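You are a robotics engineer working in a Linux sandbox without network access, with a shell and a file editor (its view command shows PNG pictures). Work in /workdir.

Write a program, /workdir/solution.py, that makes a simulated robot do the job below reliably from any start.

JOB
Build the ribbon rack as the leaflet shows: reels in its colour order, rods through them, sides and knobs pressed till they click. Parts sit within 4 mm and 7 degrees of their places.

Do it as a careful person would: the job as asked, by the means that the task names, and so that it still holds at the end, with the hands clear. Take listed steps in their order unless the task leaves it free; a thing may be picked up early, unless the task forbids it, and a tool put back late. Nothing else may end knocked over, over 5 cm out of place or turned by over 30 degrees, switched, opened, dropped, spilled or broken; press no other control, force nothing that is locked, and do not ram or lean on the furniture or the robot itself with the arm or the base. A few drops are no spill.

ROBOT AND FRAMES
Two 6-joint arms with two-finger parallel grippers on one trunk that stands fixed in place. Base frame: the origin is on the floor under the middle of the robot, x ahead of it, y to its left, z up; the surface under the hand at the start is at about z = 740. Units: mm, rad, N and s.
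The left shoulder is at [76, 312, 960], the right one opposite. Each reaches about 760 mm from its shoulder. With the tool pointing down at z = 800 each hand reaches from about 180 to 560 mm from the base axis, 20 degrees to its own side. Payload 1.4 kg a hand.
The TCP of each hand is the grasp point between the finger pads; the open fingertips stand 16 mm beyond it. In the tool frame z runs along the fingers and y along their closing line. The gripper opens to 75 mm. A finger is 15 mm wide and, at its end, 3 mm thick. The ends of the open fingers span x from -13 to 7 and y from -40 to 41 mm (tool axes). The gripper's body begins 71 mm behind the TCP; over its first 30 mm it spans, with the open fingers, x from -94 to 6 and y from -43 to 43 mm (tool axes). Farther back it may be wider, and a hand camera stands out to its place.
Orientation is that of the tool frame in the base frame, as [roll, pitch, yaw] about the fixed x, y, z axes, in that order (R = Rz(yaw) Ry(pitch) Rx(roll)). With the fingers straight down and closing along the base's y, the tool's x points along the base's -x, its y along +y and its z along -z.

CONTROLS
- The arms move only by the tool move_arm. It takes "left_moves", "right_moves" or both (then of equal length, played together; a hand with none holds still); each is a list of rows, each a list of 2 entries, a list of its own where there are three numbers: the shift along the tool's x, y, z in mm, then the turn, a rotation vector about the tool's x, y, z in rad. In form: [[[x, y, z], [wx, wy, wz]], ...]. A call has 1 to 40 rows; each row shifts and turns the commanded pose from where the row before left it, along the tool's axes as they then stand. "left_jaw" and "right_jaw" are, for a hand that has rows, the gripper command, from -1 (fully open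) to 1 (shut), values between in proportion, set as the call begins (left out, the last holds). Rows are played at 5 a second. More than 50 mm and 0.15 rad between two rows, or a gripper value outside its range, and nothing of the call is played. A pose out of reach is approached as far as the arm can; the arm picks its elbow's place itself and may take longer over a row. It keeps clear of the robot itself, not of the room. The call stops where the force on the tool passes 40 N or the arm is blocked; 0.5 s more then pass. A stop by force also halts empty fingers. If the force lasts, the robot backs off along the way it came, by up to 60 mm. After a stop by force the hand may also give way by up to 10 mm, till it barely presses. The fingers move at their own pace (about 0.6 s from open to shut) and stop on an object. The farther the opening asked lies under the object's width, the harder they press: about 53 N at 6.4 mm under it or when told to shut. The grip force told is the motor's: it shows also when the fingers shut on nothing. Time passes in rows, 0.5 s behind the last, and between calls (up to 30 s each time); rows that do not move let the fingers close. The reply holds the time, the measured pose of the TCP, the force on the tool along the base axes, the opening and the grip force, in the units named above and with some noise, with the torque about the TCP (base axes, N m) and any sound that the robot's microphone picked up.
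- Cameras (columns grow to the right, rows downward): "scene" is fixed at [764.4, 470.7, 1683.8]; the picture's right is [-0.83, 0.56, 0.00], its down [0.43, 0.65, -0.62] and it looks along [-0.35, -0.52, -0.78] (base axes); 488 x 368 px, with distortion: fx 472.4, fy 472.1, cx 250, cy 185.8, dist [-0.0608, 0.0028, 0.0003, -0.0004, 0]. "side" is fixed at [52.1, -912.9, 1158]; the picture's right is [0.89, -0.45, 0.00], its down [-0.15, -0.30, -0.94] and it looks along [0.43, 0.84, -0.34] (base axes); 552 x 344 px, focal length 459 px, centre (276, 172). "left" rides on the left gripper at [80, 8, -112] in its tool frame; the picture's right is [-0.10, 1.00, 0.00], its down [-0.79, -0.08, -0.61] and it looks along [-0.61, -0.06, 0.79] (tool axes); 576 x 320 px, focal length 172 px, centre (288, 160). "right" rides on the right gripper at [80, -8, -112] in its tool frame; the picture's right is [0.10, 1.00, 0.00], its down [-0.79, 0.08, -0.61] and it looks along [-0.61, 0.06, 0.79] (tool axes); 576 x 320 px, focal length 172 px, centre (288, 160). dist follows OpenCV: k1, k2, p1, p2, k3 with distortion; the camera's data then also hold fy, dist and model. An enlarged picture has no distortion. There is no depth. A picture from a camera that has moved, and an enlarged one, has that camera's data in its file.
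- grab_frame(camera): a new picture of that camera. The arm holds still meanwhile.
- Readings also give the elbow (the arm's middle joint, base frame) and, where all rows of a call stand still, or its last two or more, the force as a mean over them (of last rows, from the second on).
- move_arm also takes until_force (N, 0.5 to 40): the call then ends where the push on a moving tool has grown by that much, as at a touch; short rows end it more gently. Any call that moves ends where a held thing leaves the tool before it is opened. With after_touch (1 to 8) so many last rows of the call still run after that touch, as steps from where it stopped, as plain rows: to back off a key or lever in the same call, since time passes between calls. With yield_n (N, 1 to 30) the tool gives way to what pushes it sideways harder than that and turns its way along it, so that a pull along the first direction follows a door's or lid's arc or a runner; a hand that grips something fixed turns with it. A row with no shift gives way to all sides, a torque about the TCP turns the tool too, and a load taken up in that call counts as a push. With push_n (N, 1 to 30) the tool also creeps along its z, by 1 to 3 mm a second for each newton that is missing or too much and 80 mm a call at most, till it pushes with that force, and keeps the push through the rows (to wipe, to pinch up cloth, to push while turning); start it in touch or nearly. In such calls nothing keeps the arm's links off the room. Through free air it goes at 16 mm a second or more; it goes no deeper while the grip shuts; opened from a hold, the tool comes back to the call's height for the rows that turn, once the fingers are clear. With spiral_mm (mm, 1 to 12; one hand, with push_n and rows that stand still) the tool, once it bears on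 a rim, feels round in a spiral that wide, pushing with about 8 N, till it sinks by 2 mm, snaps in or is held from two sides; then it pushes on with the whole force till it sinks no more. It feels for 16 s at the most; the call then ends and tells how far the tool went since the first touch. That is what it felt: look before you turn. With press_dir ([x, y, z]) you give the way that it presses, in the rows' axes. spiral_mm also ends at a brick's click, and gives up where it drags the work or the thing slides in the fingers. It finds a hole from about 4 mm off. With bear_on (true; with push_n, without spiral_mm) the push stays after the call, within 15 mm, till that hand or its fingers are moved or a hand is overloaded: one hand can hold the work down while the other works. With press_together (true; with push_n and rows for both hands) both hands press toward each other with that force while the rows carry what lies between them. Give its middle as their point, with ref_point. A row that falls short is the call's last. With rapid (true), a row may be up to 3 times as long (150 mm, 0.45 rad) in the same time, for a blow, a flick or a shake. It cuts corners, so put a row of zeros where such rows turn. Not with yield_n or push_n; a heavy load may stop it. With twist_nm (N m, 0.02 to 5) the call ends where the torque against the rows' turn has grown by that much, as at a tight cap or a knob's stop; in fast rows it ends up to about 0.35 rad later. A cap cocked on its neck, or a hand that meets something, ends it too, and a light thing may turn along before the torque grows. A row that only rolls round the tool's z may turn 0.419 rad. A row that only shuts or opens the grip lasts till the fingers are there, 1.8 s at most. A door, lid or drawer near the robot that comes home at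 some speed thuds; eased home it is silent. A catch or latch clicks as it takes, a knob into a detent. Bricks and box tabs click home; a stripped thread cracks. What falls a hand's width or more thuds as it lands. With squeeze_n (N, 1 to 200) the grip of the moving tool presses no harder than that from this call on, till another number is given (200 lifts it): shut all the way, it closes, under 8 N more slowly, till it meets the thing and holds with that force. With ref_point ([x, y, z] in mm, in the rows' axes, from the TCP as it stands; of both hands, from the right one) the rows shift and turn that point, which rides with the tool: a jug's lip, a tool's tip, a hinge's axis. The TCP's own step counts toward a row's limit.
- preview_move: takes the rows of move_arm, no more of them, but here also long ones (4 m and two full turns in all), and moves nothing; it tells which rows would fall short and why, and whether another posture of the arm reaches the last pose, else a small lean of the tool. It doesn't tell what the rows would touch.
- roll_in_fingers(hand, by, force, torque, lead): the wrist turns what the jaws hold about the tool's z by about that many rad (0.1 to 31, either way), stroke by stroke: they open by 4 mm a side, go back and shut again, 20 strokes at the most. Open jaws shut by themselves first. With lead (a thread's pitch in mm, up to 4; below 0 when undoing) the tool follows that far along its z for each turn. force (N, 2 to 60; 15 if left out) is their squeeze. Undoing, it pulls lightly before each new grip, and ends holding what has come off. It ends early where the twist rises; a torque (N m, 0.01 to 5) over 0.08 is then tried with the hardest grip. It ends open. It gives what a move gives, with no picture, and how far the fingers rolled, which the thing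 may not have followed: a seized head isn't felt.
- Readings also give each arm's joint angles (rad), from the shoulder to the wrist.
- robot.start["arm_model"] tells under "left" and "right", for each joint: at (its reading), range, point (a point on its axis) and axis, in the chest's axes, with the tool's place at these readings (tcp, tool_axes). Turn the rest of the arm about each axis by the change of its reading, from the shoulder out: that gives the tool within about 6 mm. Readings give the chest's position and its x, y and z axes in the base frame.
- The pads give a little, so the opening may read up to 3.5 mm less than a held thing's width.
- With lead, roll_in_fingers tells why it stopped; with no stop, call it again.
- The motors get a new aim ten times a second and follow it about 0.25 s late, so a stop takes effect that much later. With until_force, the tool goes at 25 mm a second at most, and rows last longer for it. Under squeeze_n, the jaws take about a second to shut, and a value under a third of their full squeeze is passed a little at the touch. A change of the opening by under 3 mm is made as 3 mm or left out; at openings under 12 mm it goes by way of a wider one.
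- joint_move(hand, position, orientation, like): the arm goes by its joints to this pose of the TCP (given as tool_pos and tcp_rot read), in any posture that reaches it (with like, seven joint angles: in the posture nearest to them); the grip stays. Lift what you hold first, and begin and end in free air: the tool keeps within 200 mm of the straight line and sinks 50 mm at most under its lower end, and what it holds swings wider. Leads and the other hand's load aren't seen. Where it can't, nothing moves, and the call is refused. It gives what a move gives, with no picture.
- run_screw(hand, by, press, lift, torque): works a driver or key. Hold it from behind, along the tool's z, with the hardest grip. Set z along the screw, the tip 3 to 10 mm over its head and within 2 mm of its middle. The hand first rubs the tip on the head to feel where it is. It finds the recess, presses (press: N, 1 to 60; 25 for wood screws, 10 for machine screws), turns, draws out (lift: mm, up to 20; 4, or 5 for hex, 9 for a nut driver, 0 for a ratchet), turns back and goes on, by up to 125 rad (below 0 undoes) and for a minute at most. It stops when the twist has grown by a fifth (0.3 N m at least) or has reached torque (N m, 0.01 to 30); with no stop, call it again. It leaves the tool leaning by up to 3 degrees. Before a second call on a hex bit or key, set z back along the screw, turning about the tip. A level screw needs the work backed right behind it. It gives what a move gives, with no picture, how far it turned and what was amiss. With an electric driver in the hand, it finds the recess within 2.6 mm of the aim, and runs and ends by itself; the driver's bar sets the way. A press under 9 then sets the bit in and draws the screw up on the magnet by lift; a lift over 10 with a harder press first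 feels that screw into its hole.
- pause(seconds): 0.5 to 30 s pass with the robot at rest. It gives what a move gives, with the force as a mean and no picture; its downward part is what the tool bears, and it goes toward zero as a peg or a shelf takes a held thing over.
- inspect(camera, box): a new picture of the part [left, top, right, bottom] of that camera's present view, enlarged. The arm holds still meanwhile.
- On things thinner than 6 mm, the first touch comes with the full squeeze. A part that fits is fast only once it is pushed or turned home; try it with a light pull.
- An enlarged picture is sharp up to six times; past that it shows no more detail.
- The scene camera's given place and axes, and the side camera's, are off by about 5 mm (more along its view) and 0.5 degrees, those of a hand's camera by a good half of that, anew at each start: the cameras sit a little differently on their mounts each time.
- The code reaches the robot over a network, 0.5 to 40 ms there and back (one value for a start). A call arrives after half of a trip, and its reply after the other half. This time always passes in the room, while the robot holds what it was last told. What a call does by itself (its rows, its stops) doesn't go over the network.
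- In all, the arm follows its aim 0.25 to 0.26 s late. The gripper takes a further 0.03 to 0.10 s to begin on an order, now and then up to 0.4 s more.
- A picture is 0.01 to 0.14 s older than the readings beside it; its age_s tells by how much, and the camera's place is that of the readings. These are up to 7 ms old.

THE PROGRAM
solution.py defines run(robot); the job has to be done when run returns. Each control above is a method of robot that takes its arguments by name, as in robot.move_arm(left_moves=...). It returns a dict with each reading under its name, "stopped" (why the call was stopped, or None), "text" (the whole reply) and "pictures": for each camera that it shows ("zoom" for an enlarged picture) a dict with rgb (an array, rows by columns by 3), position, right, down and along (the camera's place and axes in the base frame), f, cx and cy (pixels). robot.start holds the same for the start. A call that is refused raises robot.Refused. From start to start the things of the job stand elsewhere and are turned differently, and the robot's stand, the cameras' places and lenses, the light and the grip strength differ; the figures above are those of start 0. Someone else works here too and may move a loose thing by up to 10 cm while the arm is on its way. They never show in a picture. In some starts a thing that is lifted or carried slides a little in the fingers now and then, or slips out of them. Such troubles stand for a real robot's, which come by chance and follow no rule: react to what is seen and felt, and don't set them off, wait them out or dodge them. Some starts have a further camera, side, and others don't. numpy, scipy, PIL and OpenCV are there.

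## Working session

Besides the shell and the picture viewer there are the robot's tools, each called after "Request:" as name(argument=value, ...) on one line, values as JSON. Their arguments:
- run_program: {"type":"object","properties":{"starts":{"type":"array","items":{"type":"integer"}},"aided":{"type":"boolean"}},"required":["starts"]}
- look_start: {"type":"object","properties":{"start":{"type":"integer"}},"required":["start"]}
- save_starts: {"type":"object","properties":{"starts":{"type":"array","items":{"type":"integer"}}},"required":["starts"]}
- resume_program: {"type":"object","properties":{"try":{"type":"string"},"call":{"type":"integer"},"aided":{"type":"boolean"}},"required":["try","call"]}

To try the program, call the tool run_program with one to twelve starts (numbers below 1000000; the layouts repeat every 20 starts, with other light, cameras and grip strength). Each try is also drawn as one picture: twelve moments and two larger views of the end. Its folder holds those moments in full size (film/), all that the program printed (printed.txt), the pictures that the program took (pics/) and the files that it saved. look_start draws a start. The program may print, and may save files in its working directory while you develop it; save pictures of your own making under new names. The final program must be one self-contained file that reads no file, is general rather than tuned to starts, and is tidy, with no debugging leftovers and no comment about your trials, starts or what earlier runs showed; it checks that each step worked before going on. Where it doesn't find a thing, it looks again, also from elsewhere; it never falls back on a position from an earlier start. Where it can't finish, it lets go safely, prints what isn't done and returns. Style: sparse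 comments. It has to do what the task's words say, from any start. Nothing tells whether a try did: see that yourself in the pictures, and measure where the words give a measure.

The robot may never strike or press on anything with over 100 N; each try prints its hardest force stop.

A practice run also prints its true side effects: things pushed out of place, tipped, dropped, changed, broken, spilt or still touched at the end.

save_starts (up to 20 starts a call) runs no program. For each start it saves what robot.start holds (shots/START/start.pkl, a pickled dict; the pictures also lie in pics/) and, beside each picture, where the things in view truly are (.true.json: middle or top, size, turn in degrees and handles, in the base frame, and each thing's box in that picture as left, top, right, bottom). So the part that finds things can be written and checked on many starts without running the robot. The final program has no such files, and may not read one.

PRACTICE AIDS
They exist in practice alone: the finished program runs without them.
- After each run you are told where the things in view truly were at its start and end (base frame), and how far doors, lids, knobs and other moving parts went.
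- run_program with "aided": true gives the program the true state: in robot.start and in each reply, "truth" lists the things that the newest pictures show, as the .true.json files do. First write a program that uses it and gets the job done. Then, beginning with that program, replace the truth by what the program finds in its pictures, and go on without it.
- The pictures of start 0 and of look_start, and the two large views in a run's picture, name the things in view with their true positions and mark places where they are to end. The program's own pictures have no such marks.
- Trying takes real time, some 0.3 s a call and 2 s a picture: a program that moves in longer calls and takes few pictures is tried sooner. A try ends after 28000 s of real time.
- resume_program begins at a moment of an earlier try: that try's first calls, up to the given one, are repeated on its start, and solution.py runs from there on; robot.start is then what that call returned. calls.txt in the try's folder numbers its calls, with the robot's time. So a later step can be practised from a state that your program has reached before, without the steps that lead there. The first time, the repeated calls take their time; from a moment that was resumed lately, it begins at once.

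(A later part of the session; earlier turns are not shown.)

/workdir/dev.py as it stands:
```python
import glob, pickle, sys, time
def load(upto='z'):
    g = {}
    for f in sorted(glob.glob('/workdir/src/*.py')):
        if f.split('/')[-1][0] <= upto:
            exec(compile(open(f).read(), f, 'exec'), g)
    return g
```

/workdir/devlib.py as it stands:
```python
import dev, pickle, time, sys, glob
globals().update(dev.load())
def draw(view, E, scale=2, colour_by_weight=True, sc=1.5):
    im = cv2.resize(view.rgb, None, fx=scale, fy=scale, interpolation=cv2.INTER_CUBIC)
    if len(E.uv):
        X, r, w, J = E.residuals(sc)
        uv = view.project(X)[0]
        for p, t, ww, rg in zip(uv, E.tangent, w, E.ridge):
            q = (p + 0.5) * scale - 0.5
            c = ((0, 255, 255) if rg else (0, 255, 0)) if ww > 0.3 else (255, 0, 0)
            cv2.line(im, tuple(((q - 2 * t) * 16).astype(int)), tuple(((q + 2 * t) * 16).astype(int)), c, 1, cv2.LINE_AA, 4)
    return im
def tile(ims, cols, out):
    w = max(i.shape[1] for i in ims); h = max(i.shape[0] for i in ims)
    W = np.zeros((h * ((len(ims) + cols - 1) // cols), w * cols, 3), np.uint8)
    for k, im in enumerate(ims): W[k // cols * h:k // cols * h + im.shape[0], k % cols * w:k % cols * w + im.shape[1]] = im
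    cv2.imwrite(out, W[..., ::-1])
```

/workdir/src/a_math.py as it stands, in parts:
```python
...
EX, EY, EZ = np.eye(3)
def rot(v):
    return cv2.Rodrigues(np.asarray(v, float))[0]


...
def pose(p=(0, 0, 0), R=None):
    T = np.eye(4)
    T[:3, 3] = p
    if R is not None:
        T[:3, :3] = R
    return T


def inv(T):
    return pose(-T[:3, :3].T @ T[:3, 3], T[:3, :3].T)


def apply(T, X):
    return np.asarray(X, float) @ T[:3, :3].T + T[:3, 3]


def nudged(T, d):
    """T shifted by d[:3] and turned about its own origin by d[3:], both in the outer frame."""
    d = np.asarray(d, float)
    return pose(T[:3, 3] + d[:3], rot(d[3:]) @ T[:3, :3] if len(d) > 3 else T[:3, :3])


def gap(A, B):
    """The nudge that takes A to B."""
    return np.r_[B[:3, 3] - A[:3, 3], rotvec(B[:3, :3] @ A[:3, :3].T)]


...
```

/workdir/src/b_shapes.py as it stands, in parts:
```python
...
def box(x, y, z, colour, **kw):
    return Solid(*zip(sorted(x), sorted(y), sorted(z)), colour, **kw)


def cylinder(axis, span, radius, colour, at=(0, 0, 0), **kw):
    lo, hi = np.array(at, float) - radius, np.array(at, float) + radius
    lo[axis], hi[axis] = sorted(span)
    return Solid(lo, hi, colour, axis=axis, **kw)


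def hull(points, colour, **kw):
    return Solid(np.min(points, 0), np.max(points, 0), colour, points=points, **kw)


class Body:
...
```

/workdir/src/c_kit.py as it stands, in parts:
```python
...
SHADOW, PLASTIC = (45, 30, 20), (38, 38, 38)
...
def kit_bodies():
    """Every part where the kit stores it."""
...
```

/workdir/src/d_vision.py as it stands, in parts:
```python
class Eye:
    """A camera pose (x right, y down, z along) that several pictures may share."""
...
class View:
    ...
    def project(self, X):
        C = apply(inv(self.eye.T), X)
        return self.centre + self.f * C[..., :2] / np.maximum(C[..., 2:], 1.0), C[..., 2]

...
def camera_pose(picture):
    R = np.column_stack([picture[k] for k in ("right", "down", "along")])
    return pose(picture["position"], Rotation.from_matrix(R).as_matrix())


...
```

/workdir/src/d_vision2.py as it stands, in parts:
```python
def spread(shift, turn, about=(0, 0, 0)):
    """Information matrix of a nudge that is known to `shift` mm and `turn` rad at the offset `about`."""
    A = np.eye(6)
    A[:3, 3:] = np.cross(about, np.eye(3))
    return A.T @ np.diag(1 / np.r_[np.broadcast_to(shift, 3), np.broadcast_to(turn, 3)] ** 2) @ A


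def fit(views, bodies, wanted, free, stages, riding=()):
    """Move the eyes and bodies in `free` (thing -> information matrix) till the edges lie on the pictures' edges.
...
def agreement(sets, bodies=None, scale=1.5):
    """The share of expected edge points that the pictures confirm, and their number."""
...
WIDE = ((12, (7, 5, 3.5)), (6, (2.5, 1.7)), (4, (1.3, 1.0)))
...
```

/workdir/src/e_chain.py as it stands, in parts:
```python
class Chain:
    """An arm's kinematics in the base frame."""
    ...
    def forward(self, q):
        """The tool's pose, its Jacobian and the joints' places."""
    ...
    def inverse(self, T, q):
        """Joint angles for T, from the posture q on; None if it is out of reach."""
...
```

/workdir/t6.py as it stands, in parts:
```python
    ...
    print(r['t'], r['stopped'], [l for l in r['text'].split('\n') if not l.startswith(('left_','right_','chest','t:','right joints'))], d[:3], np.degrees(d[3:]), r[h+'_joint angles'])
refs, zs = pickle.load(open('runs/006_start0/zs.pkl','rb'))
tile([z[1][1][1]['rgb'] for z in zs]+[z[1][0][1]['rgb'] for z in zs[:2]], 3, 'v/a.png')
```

View /workdir/v/a.png

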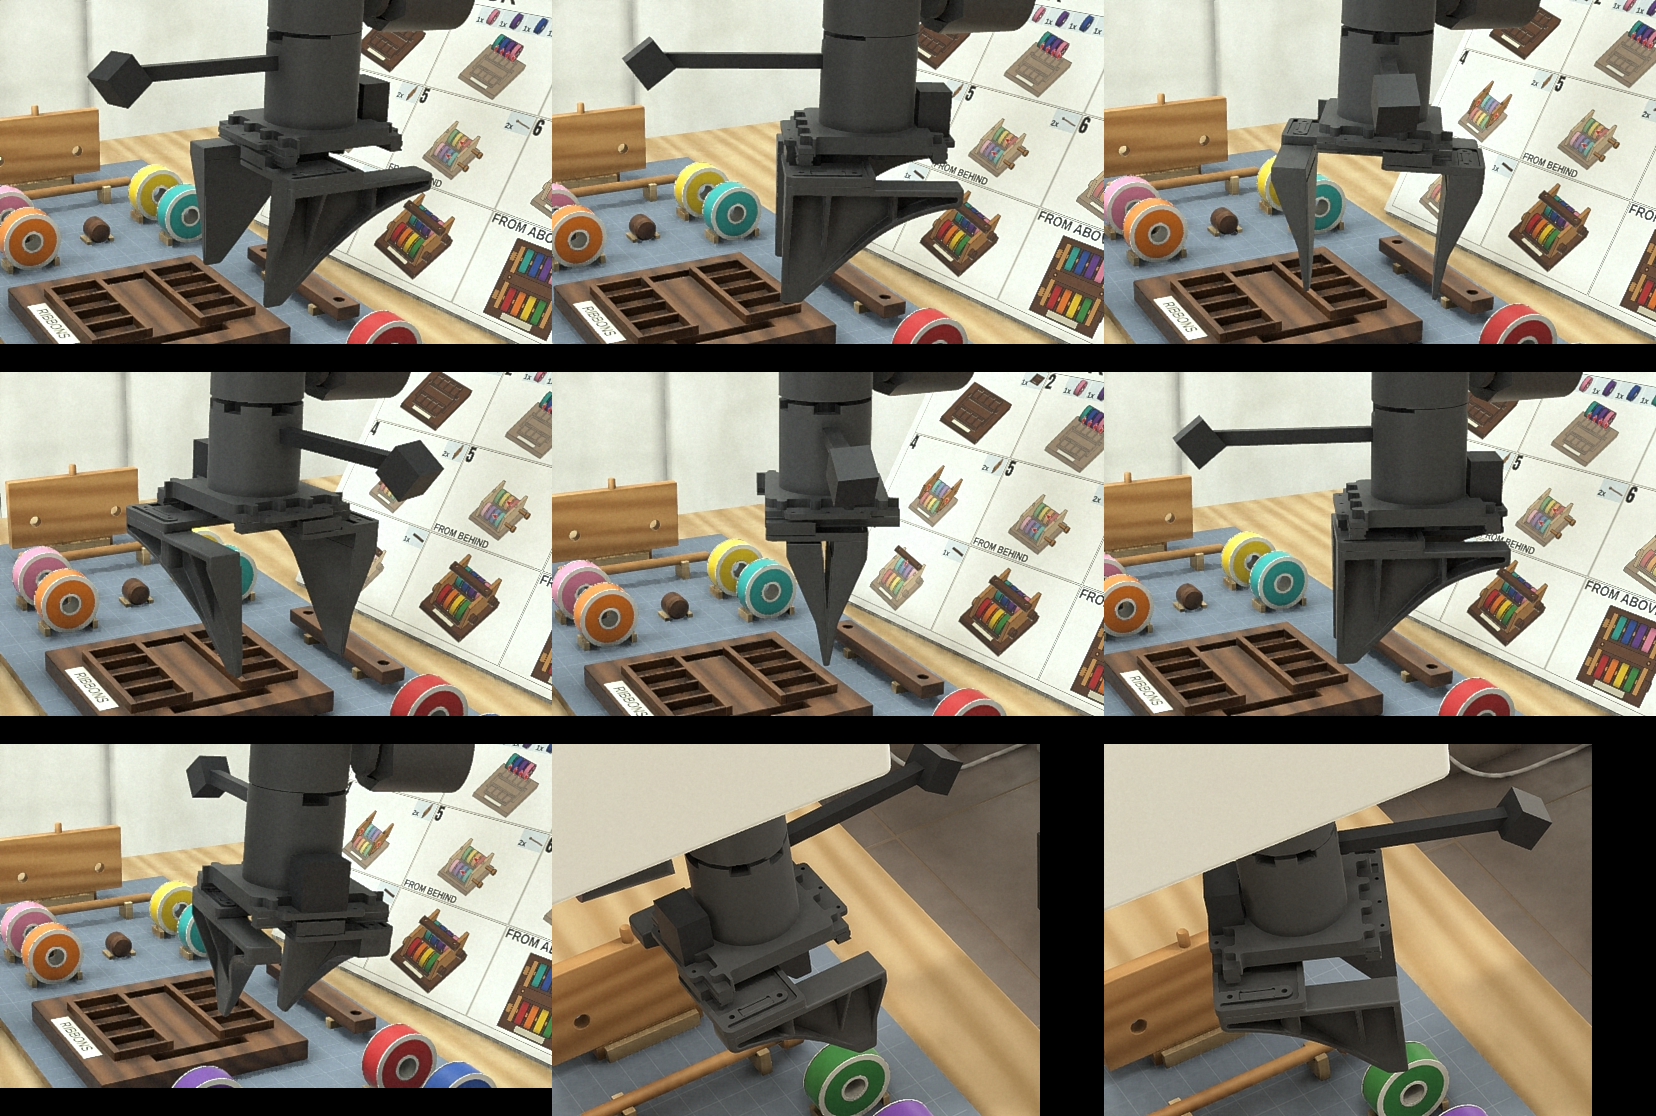

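```bash
cd /workdir; python3 t4.py 006_start0 | cut -c1-150 | awk '{print $(NF-1)}' | tr '\n' ' '; cat > t8.py <<'EOF'
from devlib import *
start, K, out = pickle.load(open(f'runs/006_start0/poses.pkl', 'rb'))
refs, zs = pickle.load(open('runs/006_start0/zs.pkl','rb'))
bodies = kit_bodies(); B = list(bodies.values())
eyes={}
for cam in ('scene','side'):
    ps=[p for c,p in refs if c==cam]; eye=Eye(inv(K)@camera_pose(ps[0])); vs=[View(p,eye) for p in ps]
    sets,C=fit(vs,B,B,{eye:spread(6,.01)},((30,(20,12,8)),)+WIDE); eyes[cam]=eye; print(agreement(sets))
def rect(v, T, o, u, w, ur, vr, s=4.):
    U, V = np.meshgrid(np.arange(ur[0], ur[1], 1 / s), np.arange(vr[0], vr[1], 1 / s))
    X = apply(T, np.array(o) + U[..., None] * np.array(u) + V[..., None] * np.array(w))
    uv = v.project(X)[0].astype(np.float32)
    im = cv2.remap(v.rgb, uv[..., 0], uv[..., 1], cv2.INTER_CUBIC)
    im = np.clip(255*(im/255.)**0.6,0,255).astype(np.uint8)
    for a in range(ur[0], ur[1], 10):
        x = int((a - ur[0]) * s); im[::6,x]=(255,255,0)
        if a%20==0: cv2.putText(im, str(a), (x - 10, 12), 0, 0.4, (255, 0, 0))
    for a in range(vr[0], vr[1], 10):
        y = int((a - vr[0]) * s); im[y,::6]=(255,255,0)
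        if a%20==0: cv2.putText(im, str(a), (2, y + 4), 0, 0.4, (255, 0, 0))
    return im
V=lambda i: View(zs[i][1][1][1], eyes['side'])
T=lambda i: out[zs[i][0]][4]
tile([rect(V(5),T(5),(0,-20,0),EX,EZ,(-110,50),(-130,30)), rect(V(2),T(2),(6,0,0),EY,EZ,(-80,80),(-130,30)), rect(V(4),T(4),(6,0,0),EY,EZ,(-80,80),(-130,30))],3,'v/a.png')
print(out[5][5]['right_opening'])
pickle.dump({c:e.T for c,e in eyes.items()},open('eyes6.pkl','wb'))
EOF
python3 t8.py
```

```text
0.71 0.7 0.41 0.42 0.44 0.71 0.56 0.61 0.6 0.54 0.62 0.47 0.61 0.61 0.57 0.61 0.67 0.67 0.71 0.59 0.56 0.59 0.63 0.68 0.58 0.62 0.62 0.54 0.6 0.72 0.68 0.65 0.64 0.64 0.63 0.64 0.63 0.63 0.64 0.64 0.64 0.64 0.72 (np.float64(0.8476247987117552), 4968)
(np.float64(0.8321513002364066), 6345)
38.1
```

View /workdir/v/a.png

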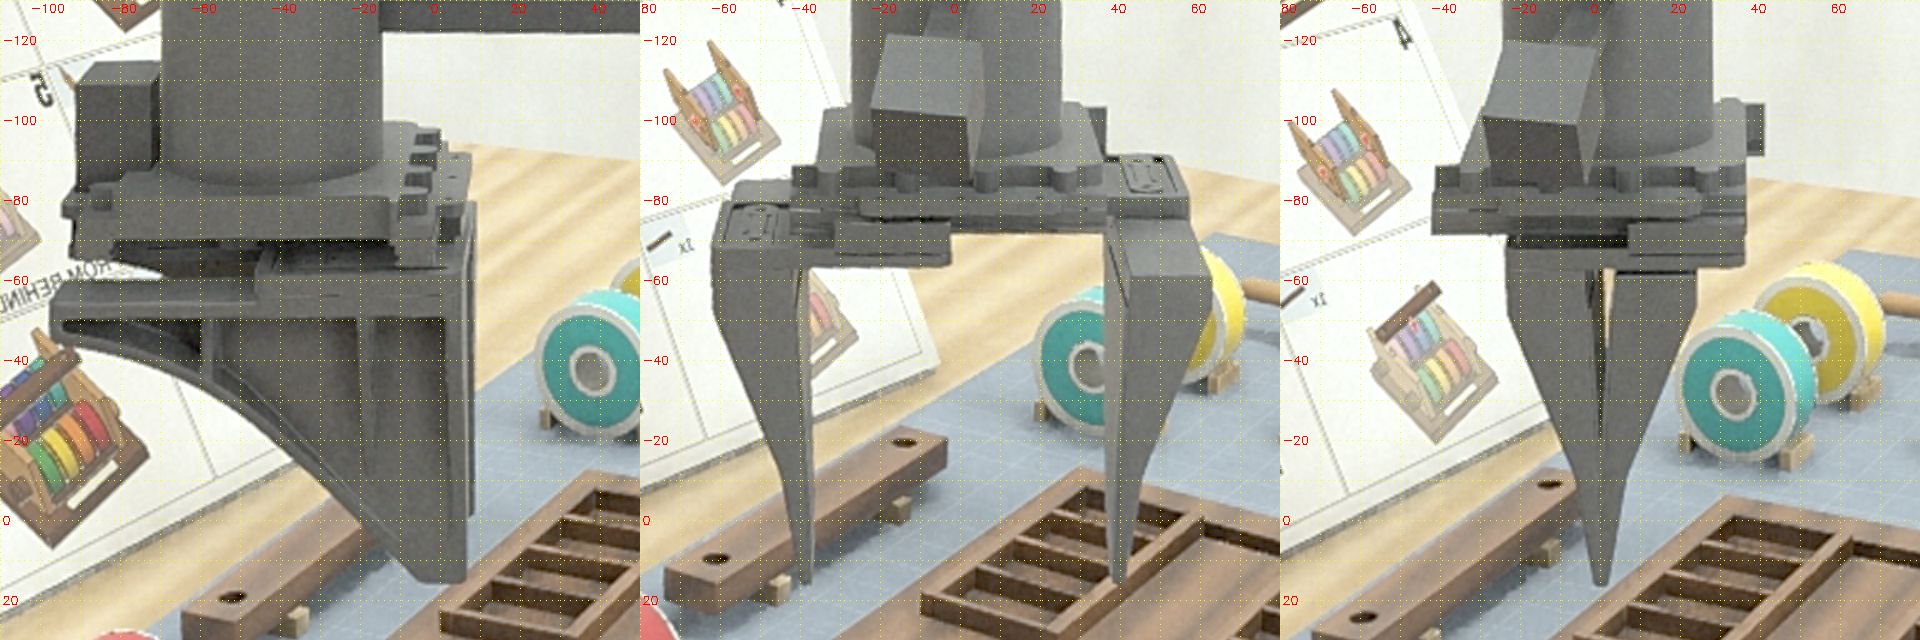

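```bash
cd /workdir; cat > src/c_kit2.py <<'EOF'
def finger_solids(sign):
    """One finger in the tool's axes, its pad at y = 0."""
    def piece(*levels, **kw):
        return hull([(x, sign * y, z) for z, back, outer in levels for x in (back, 6.5) for y in (0, outer)], PLASTIC, **kw)
    fin = [(x, sign * y, z) for x, z, outer in ((-50, -30, 8), (-50, -57, 20), (-94, -45, 12), (-94, -57, 14)) for y in (0, outer)]
    return [piece((16, -5, 2.2), (-12, -30, 7.3)), piece((-12, -30, 7.3), (-30, -52, 14), (-52, -52, 23.5)),
            piece((-52, -52, 23.5), (-76, -48, 23.5), edges=False), hull(fin, PLASTIC, edges=False)]


def palm_solids():
    return [box((-94, 7), (-43, 43), (-92, -64), PLASTIC, edges=False),
            cylinder(2, (-200, -92), 30, PLASTIC, at=(-44, 0, 0), edges=False)]
EOF
cat > t9.py <<'EOF'
from devlib import *
np.set_printoptions(suppress=True, linewidth=220, precision=1, floatmode='fixed')
def rp(r, h): return pose(r[h + "_tool_pos"], Rotation.from_euler("xyz", r[h + "_tcp_rot"]).as_matrix())
ims=[]
for s in range(0,20,2):
  st=pickle.load(open(f'shots/{s}/start.pkl','rb'))
  for h in ('left','right'):
    p=st['pictures'][h]; T=rp(st,h); mount=inv(T)@camera_pose(p)
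    w=st[h+'_opening']
    solids=[]
    for g in (-1,1):
        for so in finger_solids(g): solids.append(hull(so.points+[0,g*w/2,0],PLASTIC,edges=so.edges))
    hand=Body('hand',solids+palm_solids(),pose())
    bg=Body('bg',[box((-5000,5000),(-5000,5000),(300,400),(160,150,140),edges=False)],pose())
    eye=Eye(mount.copy()); v=View(p,eye)
    sets,C=fit([v],[hand,bg],[hand],{eye:spread(3,.006)},WIDE)
    d=gap(mount,eye.T)
    print(s,h[0],mount[:3,3],d[:3],np.degrees(d[3:]),'%.2f'%agreement(sets)[0],np.sqrt(np.diag(C[eye]))[:3])
    ims.append(draw(v,sets[0],3)[380:760,400:1300])
tile(ims[:6],2,'v/a.png')
EOF
python3 t9.py
```

```text
0 l [  79.8    8.5 -112.0] [-1.1 -1.5 -0.1] [ 0.1  0.0 -0.0] 0.84 [0.7 0.9 1.2]
0 r [  79.6   -8.1 -111.6] [-1.0 -0.7  1.6] [0.0 0.1 0.0] 0.85 [0.7 0.9 1.3]
2 l [  79.7    8.8 -111.5] [2.3 0.4 4.0] [-0.1  0.2  0.1] 0.83 [0.7 0.9 1.3]
2 r [  79.5   -8.3 -111.4] [-3.5  1.1  1.9] [-0.0  0.0 -0.0] 0.80 [0.7 0.9 1.3]
4 l [  80.7    8.7 -111.7] [ 0.4 -6.4  1.9] [0.2 0.1 0.1] 0.80 [0.7 0.9 1.3]
4 r [  79.5   -7.6 -111.6] [-2.6 -0.7  2.7] [0.0 0.1 0.0] 0.82 [0.7 0.9 1.3]
6 l [  80.7    7.8 -111.9] [-3.1 -4.4  3.3] [0.0 0.1 0.1] 0.82 [0.7 0.9 1.5]
6 r [  79.7   -7.3 -110.8] [ 4.9  1.1 -2.2] [-0.0  0.1 -0.1] 0.95 [0.8 0.9 1.5]
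8 l [  79.9    6.6 -111.8] [ 2.0 -0.6  1.0] [-0.0  0.1  0.0] 0.82 [0.7 0.9 1.3]
8 r [  80.5   -7.7 -111.9] [-0.8 -3.1  0.3] [0.0 0.0 0.1] 0.91 [0.7 0.9 1.3]
10 l [  80.2    7.0 -111.8] [ 1.6 -0.2  2.3] [ 0.0  0.1 -0.0] 0.83 [0.7 0.9 1.2]
10 r [  80.6   -7.7 -111.6] [-3.6 -0.3  3.5] [0.0 0.0 0.0] 0.82 [0.7 0.9 1.4]
12 l [  79.7    8.1 -111.7] [-0.5 -0.1  4.1] [ 0.0  0.1 -0.0] 0.78 [0.8 0.9 1.6]
12 r [  79.8   -8.1 -111.6] [0.4 0.2 1.4] [ 0.0  0.1 -0.0] 0.87 [0.7 0.9 1.2]
14 l [  80.6    8.4 -111.7] [-1.5  1.1  0.9] [-0.0  0.1 -0.0] 0.84 [0.7 0.9 1.3]
14 r [  79.5   -7.8 -111.5] [-2.3  0.5  2.1] [ 0.0  0.0 -0.0] 0.82 [0.7 0.9 1.2]
16 l [  80.6    7.2 -111.6] [-0.0  0.9  3.0] [ 0.1  0.1 -0.1] 0.80 [0.7 0.9 1.3]
16 r [  80.5   -7.4 -111.4] [-0.5 -1.4  0.9] [ 0.1  0.1 -0.0] 0.80 [0.7 0.9 1.3]
18 l [  80.7    7.1 -111.6] [-2.1  0.8  3.8] [-0.0  0.1 -0.0] 0.78 [0.7 0.9 1.4]
18 r [  80.7   -7.3 -111.6] [ 0.6 -1.2  0.9] [-0.0  0.1  0.1] 0.85 [0.7 0.9 1.3]
```

View /workdir/v/a.png

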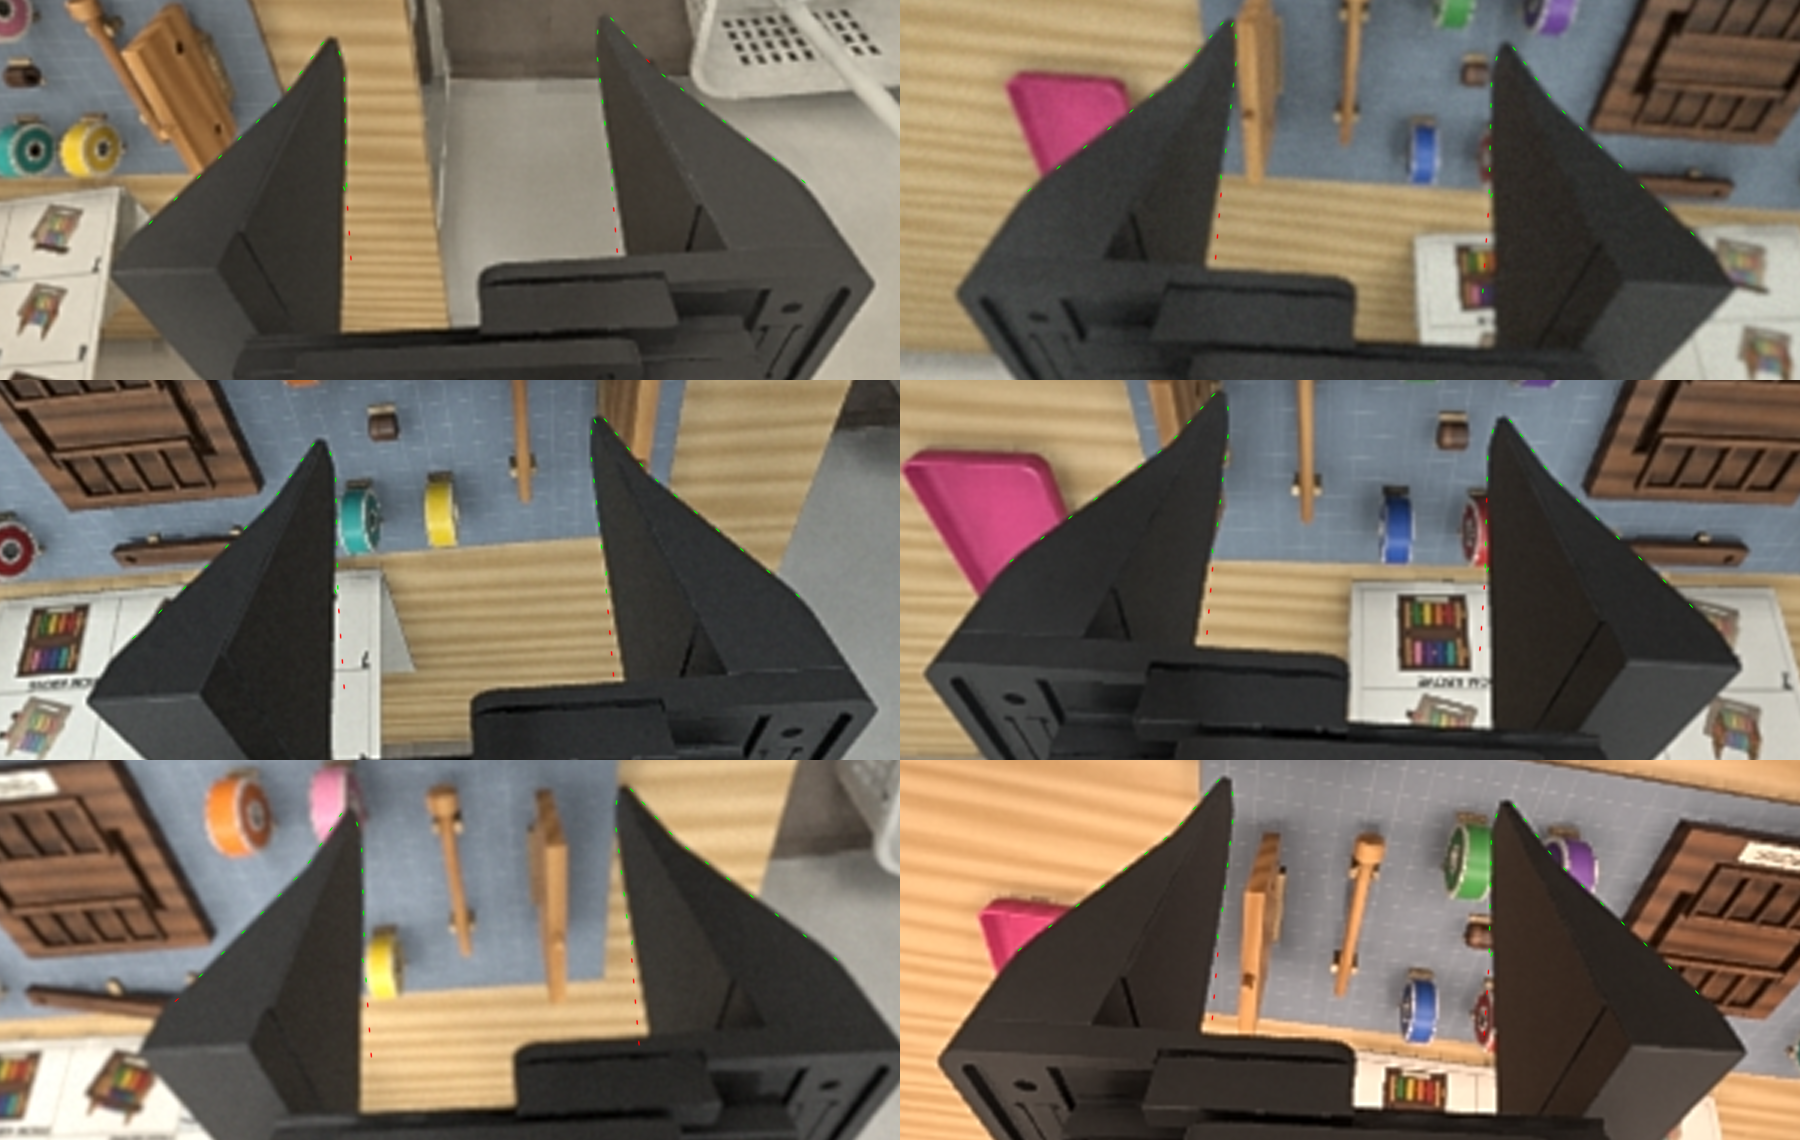

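```bash
cd /workdir; cat > t7.py <<'EOF'
from devlib import *
from scipy.optimize import least_squares
np.set_printoptions(suppress=True, linewidth=220, precision=1, floatmode='fixed')
for run,hand,skip in (('006_start0','right',()),('005_start1','right',()),('005_start8','right',()),('005_start1','left',(4,5)),('005_start8','left',(3,))):
  start, K, out = pickle.load(open(f'runs/{run}/poses.pkl', 'rb'))
  ch = Chain(start['arm_model'][hand], pose((0,0,960)))
  rows=[o for o in out if o[1]==hand and o[0]=='big']; rows=[o for i,o in enumerate(rows) if i not in skip]
  D=[]; prev=ch.at; side=np.zeros(6)
  for tag, h, c, tool, true, r, mount, C in rows:
    q = ch.inverse(K@tool, np.array(r[h + '_joint angles'])[ch.used])
    T,J,pts = ch.forward(q); R=T[:3,:3]
    coms=[(pts[1]+pts[2])/2,(pts[2]+pts[3])/2,pts[3],T[:3,3]-130*R[:,2]-44*R[:,0]]; m=[1.4,1.0,.5,1.0]; frm=[1,2,3,5]
    g=np.array([sum(-9.81e-3*mm*np.cross(J[3:,i],cc-pts[i])[2] for cc,mm,ff in zip(coms,m,frm) if ff>=i) for i in range(6)])
    side=np.clip(side+(q-prev)/.004,-1,1); prev=q
    D.append((q,g,side.copy(),K@true,T))
  names=dict(joint=[.08]*6,mount=[3,3,3,.006,.006,.006],shift=[30]*3,tilt=[.01]*3,play=[.004]*6,flex=[.004,.004,.004,.02,.02,.02],gain=[.01]*6,sin=[.005]*12)
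  for use in (('joint','mount'),('joint','mount','shift'),('joint','mount','shift','play'),('joint','mount','shift','play','flex'),('joint','mount','shift','play','tilt'),('joint','mount','shift','play','gain'),('joint','mount','shift','play','flex','gain','sin')):
    sig=np.concatenate([names[k] for k in use])
    def un(x):
        P={k:np.zeros(len(v)) for k,v in names.items()}; o=0
        for k in use: n=len(names[k]); P[k]=x[o:o+n]*sig[o:o+n]; o+=n
        return P
    def res(x):
        P=un(x); e=[]
        for q,g,side,true,T in D:
            Tm=ch.forward(q+P['joint']+P['play']*side+P['flex']*g+P['gain']*(q-D[0][0])+P['sin'][:6]*np.sin(2*q)+P['sin'][6:]*np.cos(2*q))[0]@nudged(np.eye(4),P['mount'])
            Tm=pose(ch.point[0]+P['shift'],rot(P['tilt']))@pose(-ch.point[0])@Tm
            e.append(gap(Tm,true)*[1,1,1,200,200,200])
        return np.r_[np.ravel(e)/.3,x]
    s=least_squares(res,np.zeros(len(sig)),max_nfev=6); e=s.fun[:6*len(D)].reshape(-1,6)*.3
    print(run,hand[0],use[2:],'res',np.sqrt((e**2).mean(0)))
    if use[-1]=='flex': keep={k:(v*(1000 if k not in('shift','mount') else 1)) for k,v in un(s.x).items() if k in use}
  print('   ',keep)
EOF
python3 t7.py
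cat > t6.py <<'EOF'
from devlib import *
np.set_printoptions(suppress=True, linewidth=220, precision=2, floatmode='fixed')
for run in ('005_start1','005_start8'):
  start, K, out = pickle.load(open(f'runs/{run}/poses.pkl', 'rb'))
  ch = Chain(start['arm_model']['right'], pose((0,0,960)))
  for mode in ('full','damped30','damped100','pos'):
   A=[];Y=[]
   for tag, h, c, tool, true, r, mount, C in out:
    if h=='left': continue
    q = ch.inverse(K @ tool, np.array(r[h + '_joint angles'])[ch.used]); qc = ch.inverse(K @ c, q)
    J = ch.forward(q)[1]*np.array([.001]*3+[1]*3)[:,None]
    if mode=='full': M=np.linalg.inv(J.T)
    elif mode=='pos': M=np.vstack([np.linalg.pinv(J[:3].T),np.linalg.pinv(J[3:].T)])
    else: M=np.linalg.solve(J@J.T+(int(mode[6:])/1000)**2*np.eye(6),J)
    A.append(np.c_[-M*(qc-q),M[:,1:4]]); Y.append(np.r_[r[h+'_wrist_force'], r[h+'_moment']])
   A=np.array(A);Y=np.array(Y)
   for sl in (slice(0,3),slice(3,6)):
     a=A[:,sl].reshape(-1,A.shape[2]); x=np.linalg.lstsq(a,Y[:,sl].ravel(),rcond=None)[0]
     print(run,mode,x,'res',(A[:,sl]@x-Y[:,sl]).std(0))
EOF
python3 t6.py
```

```text
006_start0 r () res [1.3 1.4 0.9 0.7 1.0 1.1]
006_start0 r ('shift',) res [0.9 1.0 0.5 0.7 0.9 1.1]
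006_start0 r ('shift', 'play') res [0.6 0.5 0.5 0.6 0.8 0.5]
006_start0 r ('shift', 'play', 'flex') res [0.6 0.5 0.4 0.6 0.6 0.5]
006_start0 r ('shift', 'play', 'tilt') res [0.6 0.5 0.5 0.4 0.8 0.5]
006_start0 r ('shift', 'play', 'gain') res [0.6 0.4 0.4 0.6 0.6 0.5]
006_start0 r ('shift', 'play', 'flex', 'gain', 'sin') res [0.6 0.4 0.4 0.6 0.5 0.5]
    {'joint': array([  7.4, -19.0,  16.1,   8.5,  22.8,  13.1]), 'mount': array([-1.2, -1.1, -1.0,  0.0, -0.0,  0.0]), 'shift': array([ 5.1,  1.2, -1.1]), 'play': array([-3.2, -0.7,  0.6, -3.3, -1.4, -3.5]), 'flex': array([ 0.0,  1.2, -0.8, 18.8, 23.5,  0.0])}
005_start1 r () res [1.2 1.3 0.6 1.2 1.1 1.0]
005_start1 r ('shift',) res [0.9 0.9 0.8 1.2 1.1 1.0]
005_start1 r ('shift', 'play') res [0.5 0.4 0.4 0.9 0.8 0.3]
005_start1 r ('shift', 'play', 'flex') res [0.5 0.3 0.4 0.8 0.7 0.3]
005_start1 r ('shift', 'play', 'tilt') res [0.5 0.3 0.4 0.5 0.5 0.4]
005_start1 r ('shift', 'play', 'gain') res [0.5 0.4 0.4 0.8 0.7 0.3]
005_start1 r ('shift', 'play', 'flex', 'gain', 'sin') res [0.4 0.3 0.4 0.8 0.7 0.3]
    {'joint': array([  7.9, -13.8,  21.5,  -3.9,  32.7, -45.1]), 'mount': array([ 2.7,  2.4,  0.3,  0.0,  0.0, -0.0]), 'shift': array([ 1.6,  3.7, -3.0]), 'play': array([-3.0, -0.7,  1.4, -1.9, -3.5, -3.8]), 'flex': array([ -0.0,   0.8,  -3.5,   9.6, -22.0,  -0.0])}
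005_start8 r () res [3.7 5.6 2.0 2.3 2.6 3.0]
005_start8 r ('shift',) res [1.7 1.9 1.9 2.3 2.6 3.0]
005_start8 r ('shift', 'play') res [1.5 1.2 1.0 1.5 1.4 0.7]
005_start8 r ('shift', 'play', 'flex') res [1.5 1.1 0.9 1.5 1.4 0.7]
005_start8 r ('shift', 'play', 'tilt') res [1.5 1.1 0.8 1.3 1.4 0.8]
005_start8 r ('shift', 'play', 'gain') res [1.4 0.9 0.8 1.4 1.2 0.8]
005_start8 r ('shift', 'play', 'flex', 'gain', 'sin') res [1.2 0.8 0.8 1.4 1.1 0.7]
    {'joint': array([ -2.5, -22.2,  50.3,  24.4,  11.1, -16.2]), 'mount': array([-0.1, -3.7, -3.4, -0.0,  0.0,  0.0]), 'shift': array([15.5,  3.5,  0.7]), 'play': array([ -5.5,  -2.2,   2.5,  -5.4,  -6.1, -12.8]), 'flex': array([ -0.0,   1.5,  -3.1,  23.9, 100.1,   0.0])}
005_start1 l () res [3.0 5.1 2.8 1.4 2.4 1.2]
005_start1 l ('shift',) res [1.9 1.3 2.2 1.2 1.9 1.0]
005_start1 l ('shift', 'play') res [1.1 0.4 1.8 1.1 1.3 0.7]
005_start1 l ('shift', 'play', 'flex') res [0.7 0.6 1.7 0.4 0.3 0.5]
005_start1 l ('shift', 'play', 'tilt') res [1.1 0.4 1.8 1.0 1.3 0.6]
005_start1 l ('shift', 'play', 'gain') res [0.8 0.4 1.6 0.8 1.0 0.4]
005_start1 l ('shift', 'play', 'flex', 'gain', 'sin') res [0.3 0.6 1.2 0.4 0.4 0.3]
    {'joint': array([  -7.3,   23.8, -104.3,  133.3,   -4.3,   15.7]), 'mount': array([ 0.8, -4.3,  0.0,  0.0, -0.0,  0.0]), 'shift': array([23.9,  4.2, -3.6]), 'play': array([-3.9,  3.8, -2.7, -2.3, -6.6, -6.8]), 'flex': array([ 0.0,  1.1, 14.1, 33.2, 23.2, -0.1])}
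005_start8 l () res [1.9 2.8 2.6 1.2 2.6 2.7]
005_start8 l ('shift',) res [2.0 1.6 1.2 1.1 2.3 2.6]
005_start8 l ('shift', 'play') res [1.3 1.0 1.1 0.9 1.6 1.2]
005_start8 l ('shift', 'play', 'flex') res [1.3 1.0 1.0 0.6 0.9 1.1]
005_start8 l ('shift', 'play', 'tilt') res [1.2 1.2 0.8 0.9 1.5 1.2]
005_start8 l ('shift', 'play', 'gain') res [1.0 0.9 0.8 0.6 1.1 0.8]
005_start8 l ('shift', 'play', 'flex', 'gain', 'sin') res [0.9 0.8 0.5 0.5 0.8 0.7]
    {'joint': array([-11.3,  39.4, -38.5, -56.1,  16.3, -13.0]), 'mount': array([ 4.1, -3.1, -2.1,  0.0, -0.0,  0.0]), 'shift': array([-23.7,  -1.6,   3.6]), 'play': array([ -4.8,  -0.6,  -0.9, -11.9,  -4.7, -14.2]), 'flex': array([ 0.0, -0.9, -0.1, 37.6, 73.9,  0.1])}
005_start1 full [47.02 47.49 35.24  6.00 31.48 -0.16  1.34  1.42  1.25] res [1.53 1.09 0.72]
005_start1 full [-3.48  0.45 -0.62  3.36  5.11  2.41 -0.11 -0.18 -0.09] res [0.04 0.04 0.03]
005_start1 damped30 [47.65 48.98 37.57  7.07 31.79 -0.18  1.30  1.39  1.21] res [1.55 1.09 0.72]
005_start1 damped30 [-3.54  0.46 -0.66  3.48  5.11  2.41 -0.11 -0.20 -0.10] res [0.04 0.04 0.03]
005_start1 damped100 [54.21 60.91 63.59 14.69 36.94 -0.26  1.35  1.54  1.26] res [1.74 1.11 0.78]
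005_start1 damped100 [-3.87  0.52 -0.98  4.33  5.18  2.65 -0.10 -0.24 -0.09] res [0.04 0.04 0.03]
005_start1 pos [ 52.11  18.46 230.28 -11.61  11.61  -9.74   0.14  -0.21   0.16] res [2.22 1.26 1.14]
005_start1 pos [-0.42  1.50  1.61 13.60  5.51  6.78 -0.00 -0.00 -0.00] res [0.03 0.03 0.03]
005_start8 full [45.74 42.72 28.89 -3.82 12.54  1.14  0.60  0.68  0.65] res [2.36 0.92 0.79]
005_start8 full [-7.37  0.44 -0.42  1.92  5.60  3.31 -0.14 -0.10  0.00] res [0.04 0.05 0.04]
005_start8 damped30 [46.19 44.65 31.83 -0.15 11.73  1.12  0.37  0.50  0.41] res [2.33 0.91 0.76]
005_start8 damped30 [-7.57  0.36 -0.35  2.06  5.59  3.25 -0.15 -0.13 -0.02] res [0.04 0.05 0.04]
005_start8 damped100 [52.30 56.81 66.04 14.85 33.78  1.45  2.07  2.45  2.08] res [2.57 0.99 0.95]
005_start8 damped100 [-9.06 -0.48  0.64  2.37  5.40  3.19 -0.18 -0.28 -0.06] res [0.04 0.04 0.04]
005_start8 pos [ 43.65  15.22 218.84  -2.34  45.06 -65.96   0.61  -0.62   0.95] res [2.80 1.26 1.04]
005_start8 pos [-5.81  1.24  2.11  9.91  5.74  7.73  0.01  0.01  0.01] res [0.04 0.04 0.03]
```

```bash
cd /workdir && ls && wc -l src/*.py && cat build.py devlib.py dev.py
```

```text
build.py
dev.py
devlib.py
eyes.pkl
eyes2.pkl
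eyes6.pkl
mont.py
pics
rect.py
runs
shots
solution.py
src
start0
t1.py
t2.py
t3.py
t4.py
t5.py
t6.py
t7.py
t8.py
t9.py
v
x1.py
x2.py
   58 src/a_math.py
   82 src/b_shapes.py
   76 src/c_kit.py
   12 src/c_kit2.py
  171 src/d_vision.py
  105 src/d_vision2.py
   36 src/e_chain.py
  540 total
import sys, glob
upto = sys.argv[1]; extra = sys.argv[2:]
parts = [open(f).read().strip('\n') for f in sorted(glob.glob('/workdir/src/*.py')) if f.split('/')[-1][0] <= upto]
parts += [open(f).read().strip('\n') for f in extra]
open('/workdir/solution.py', 'w').write('\n\n\n'.join(parts) + '\n')
import dev, pickle, time, sys, glob
globals().update(dev.load())
def draw(view, E, scale=2, colour_by_weight=True, sc=1.5):
    im = cv2.resize(view.rgb, None, fx=scale, fy=scale, interpolation=cv2.INTER_CUBIC)
    if len(E.uv):
        X, r, w, J = E.residuals(sc)
        uv = view.project(X)[0]
        for p, t, ww, rg in zip(uv, E.tangent, w, E.ridge):
            q = (p + 0.5) * scale - 0.5
            c = ((0, 255, 255) if rg else (0, 255, 0)) if ww > 0.3 else (255, 0, 0)
            cv2.line(im, tuple(((q - 2 * t) * 16).astype(int)), tuple(((q + 2 * t) * 16).astype(int)), c, 1, cv2.LINE_AA, 4)
    return im
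def tile(ims, cols, out):
    w = max(i.shape[1] for i in ims); h = max(i.shape[0] for i in ims)
    W = np.zeros((h * ((len(ims) + cols - 1) // cols), w * cols, 3), np.uint8)
    for k, im in enumerate(ims): W[k // cols * h:k // cols * h + im.shape[0], k % cols * w:k % cols * w + im.shape[1]] = im
    cv2.imwrite(out, W[..., ::-1])
import glob, pickle, sys, time
def load(upto='z'):
    g = {}
    for f in sorted(glob.glob('/workdir/src/*.py')):
        if f.split('/')[-1][0] <= upto:
            exec(compile(open(f).read(), f, 'exec'), g)
    return g
```

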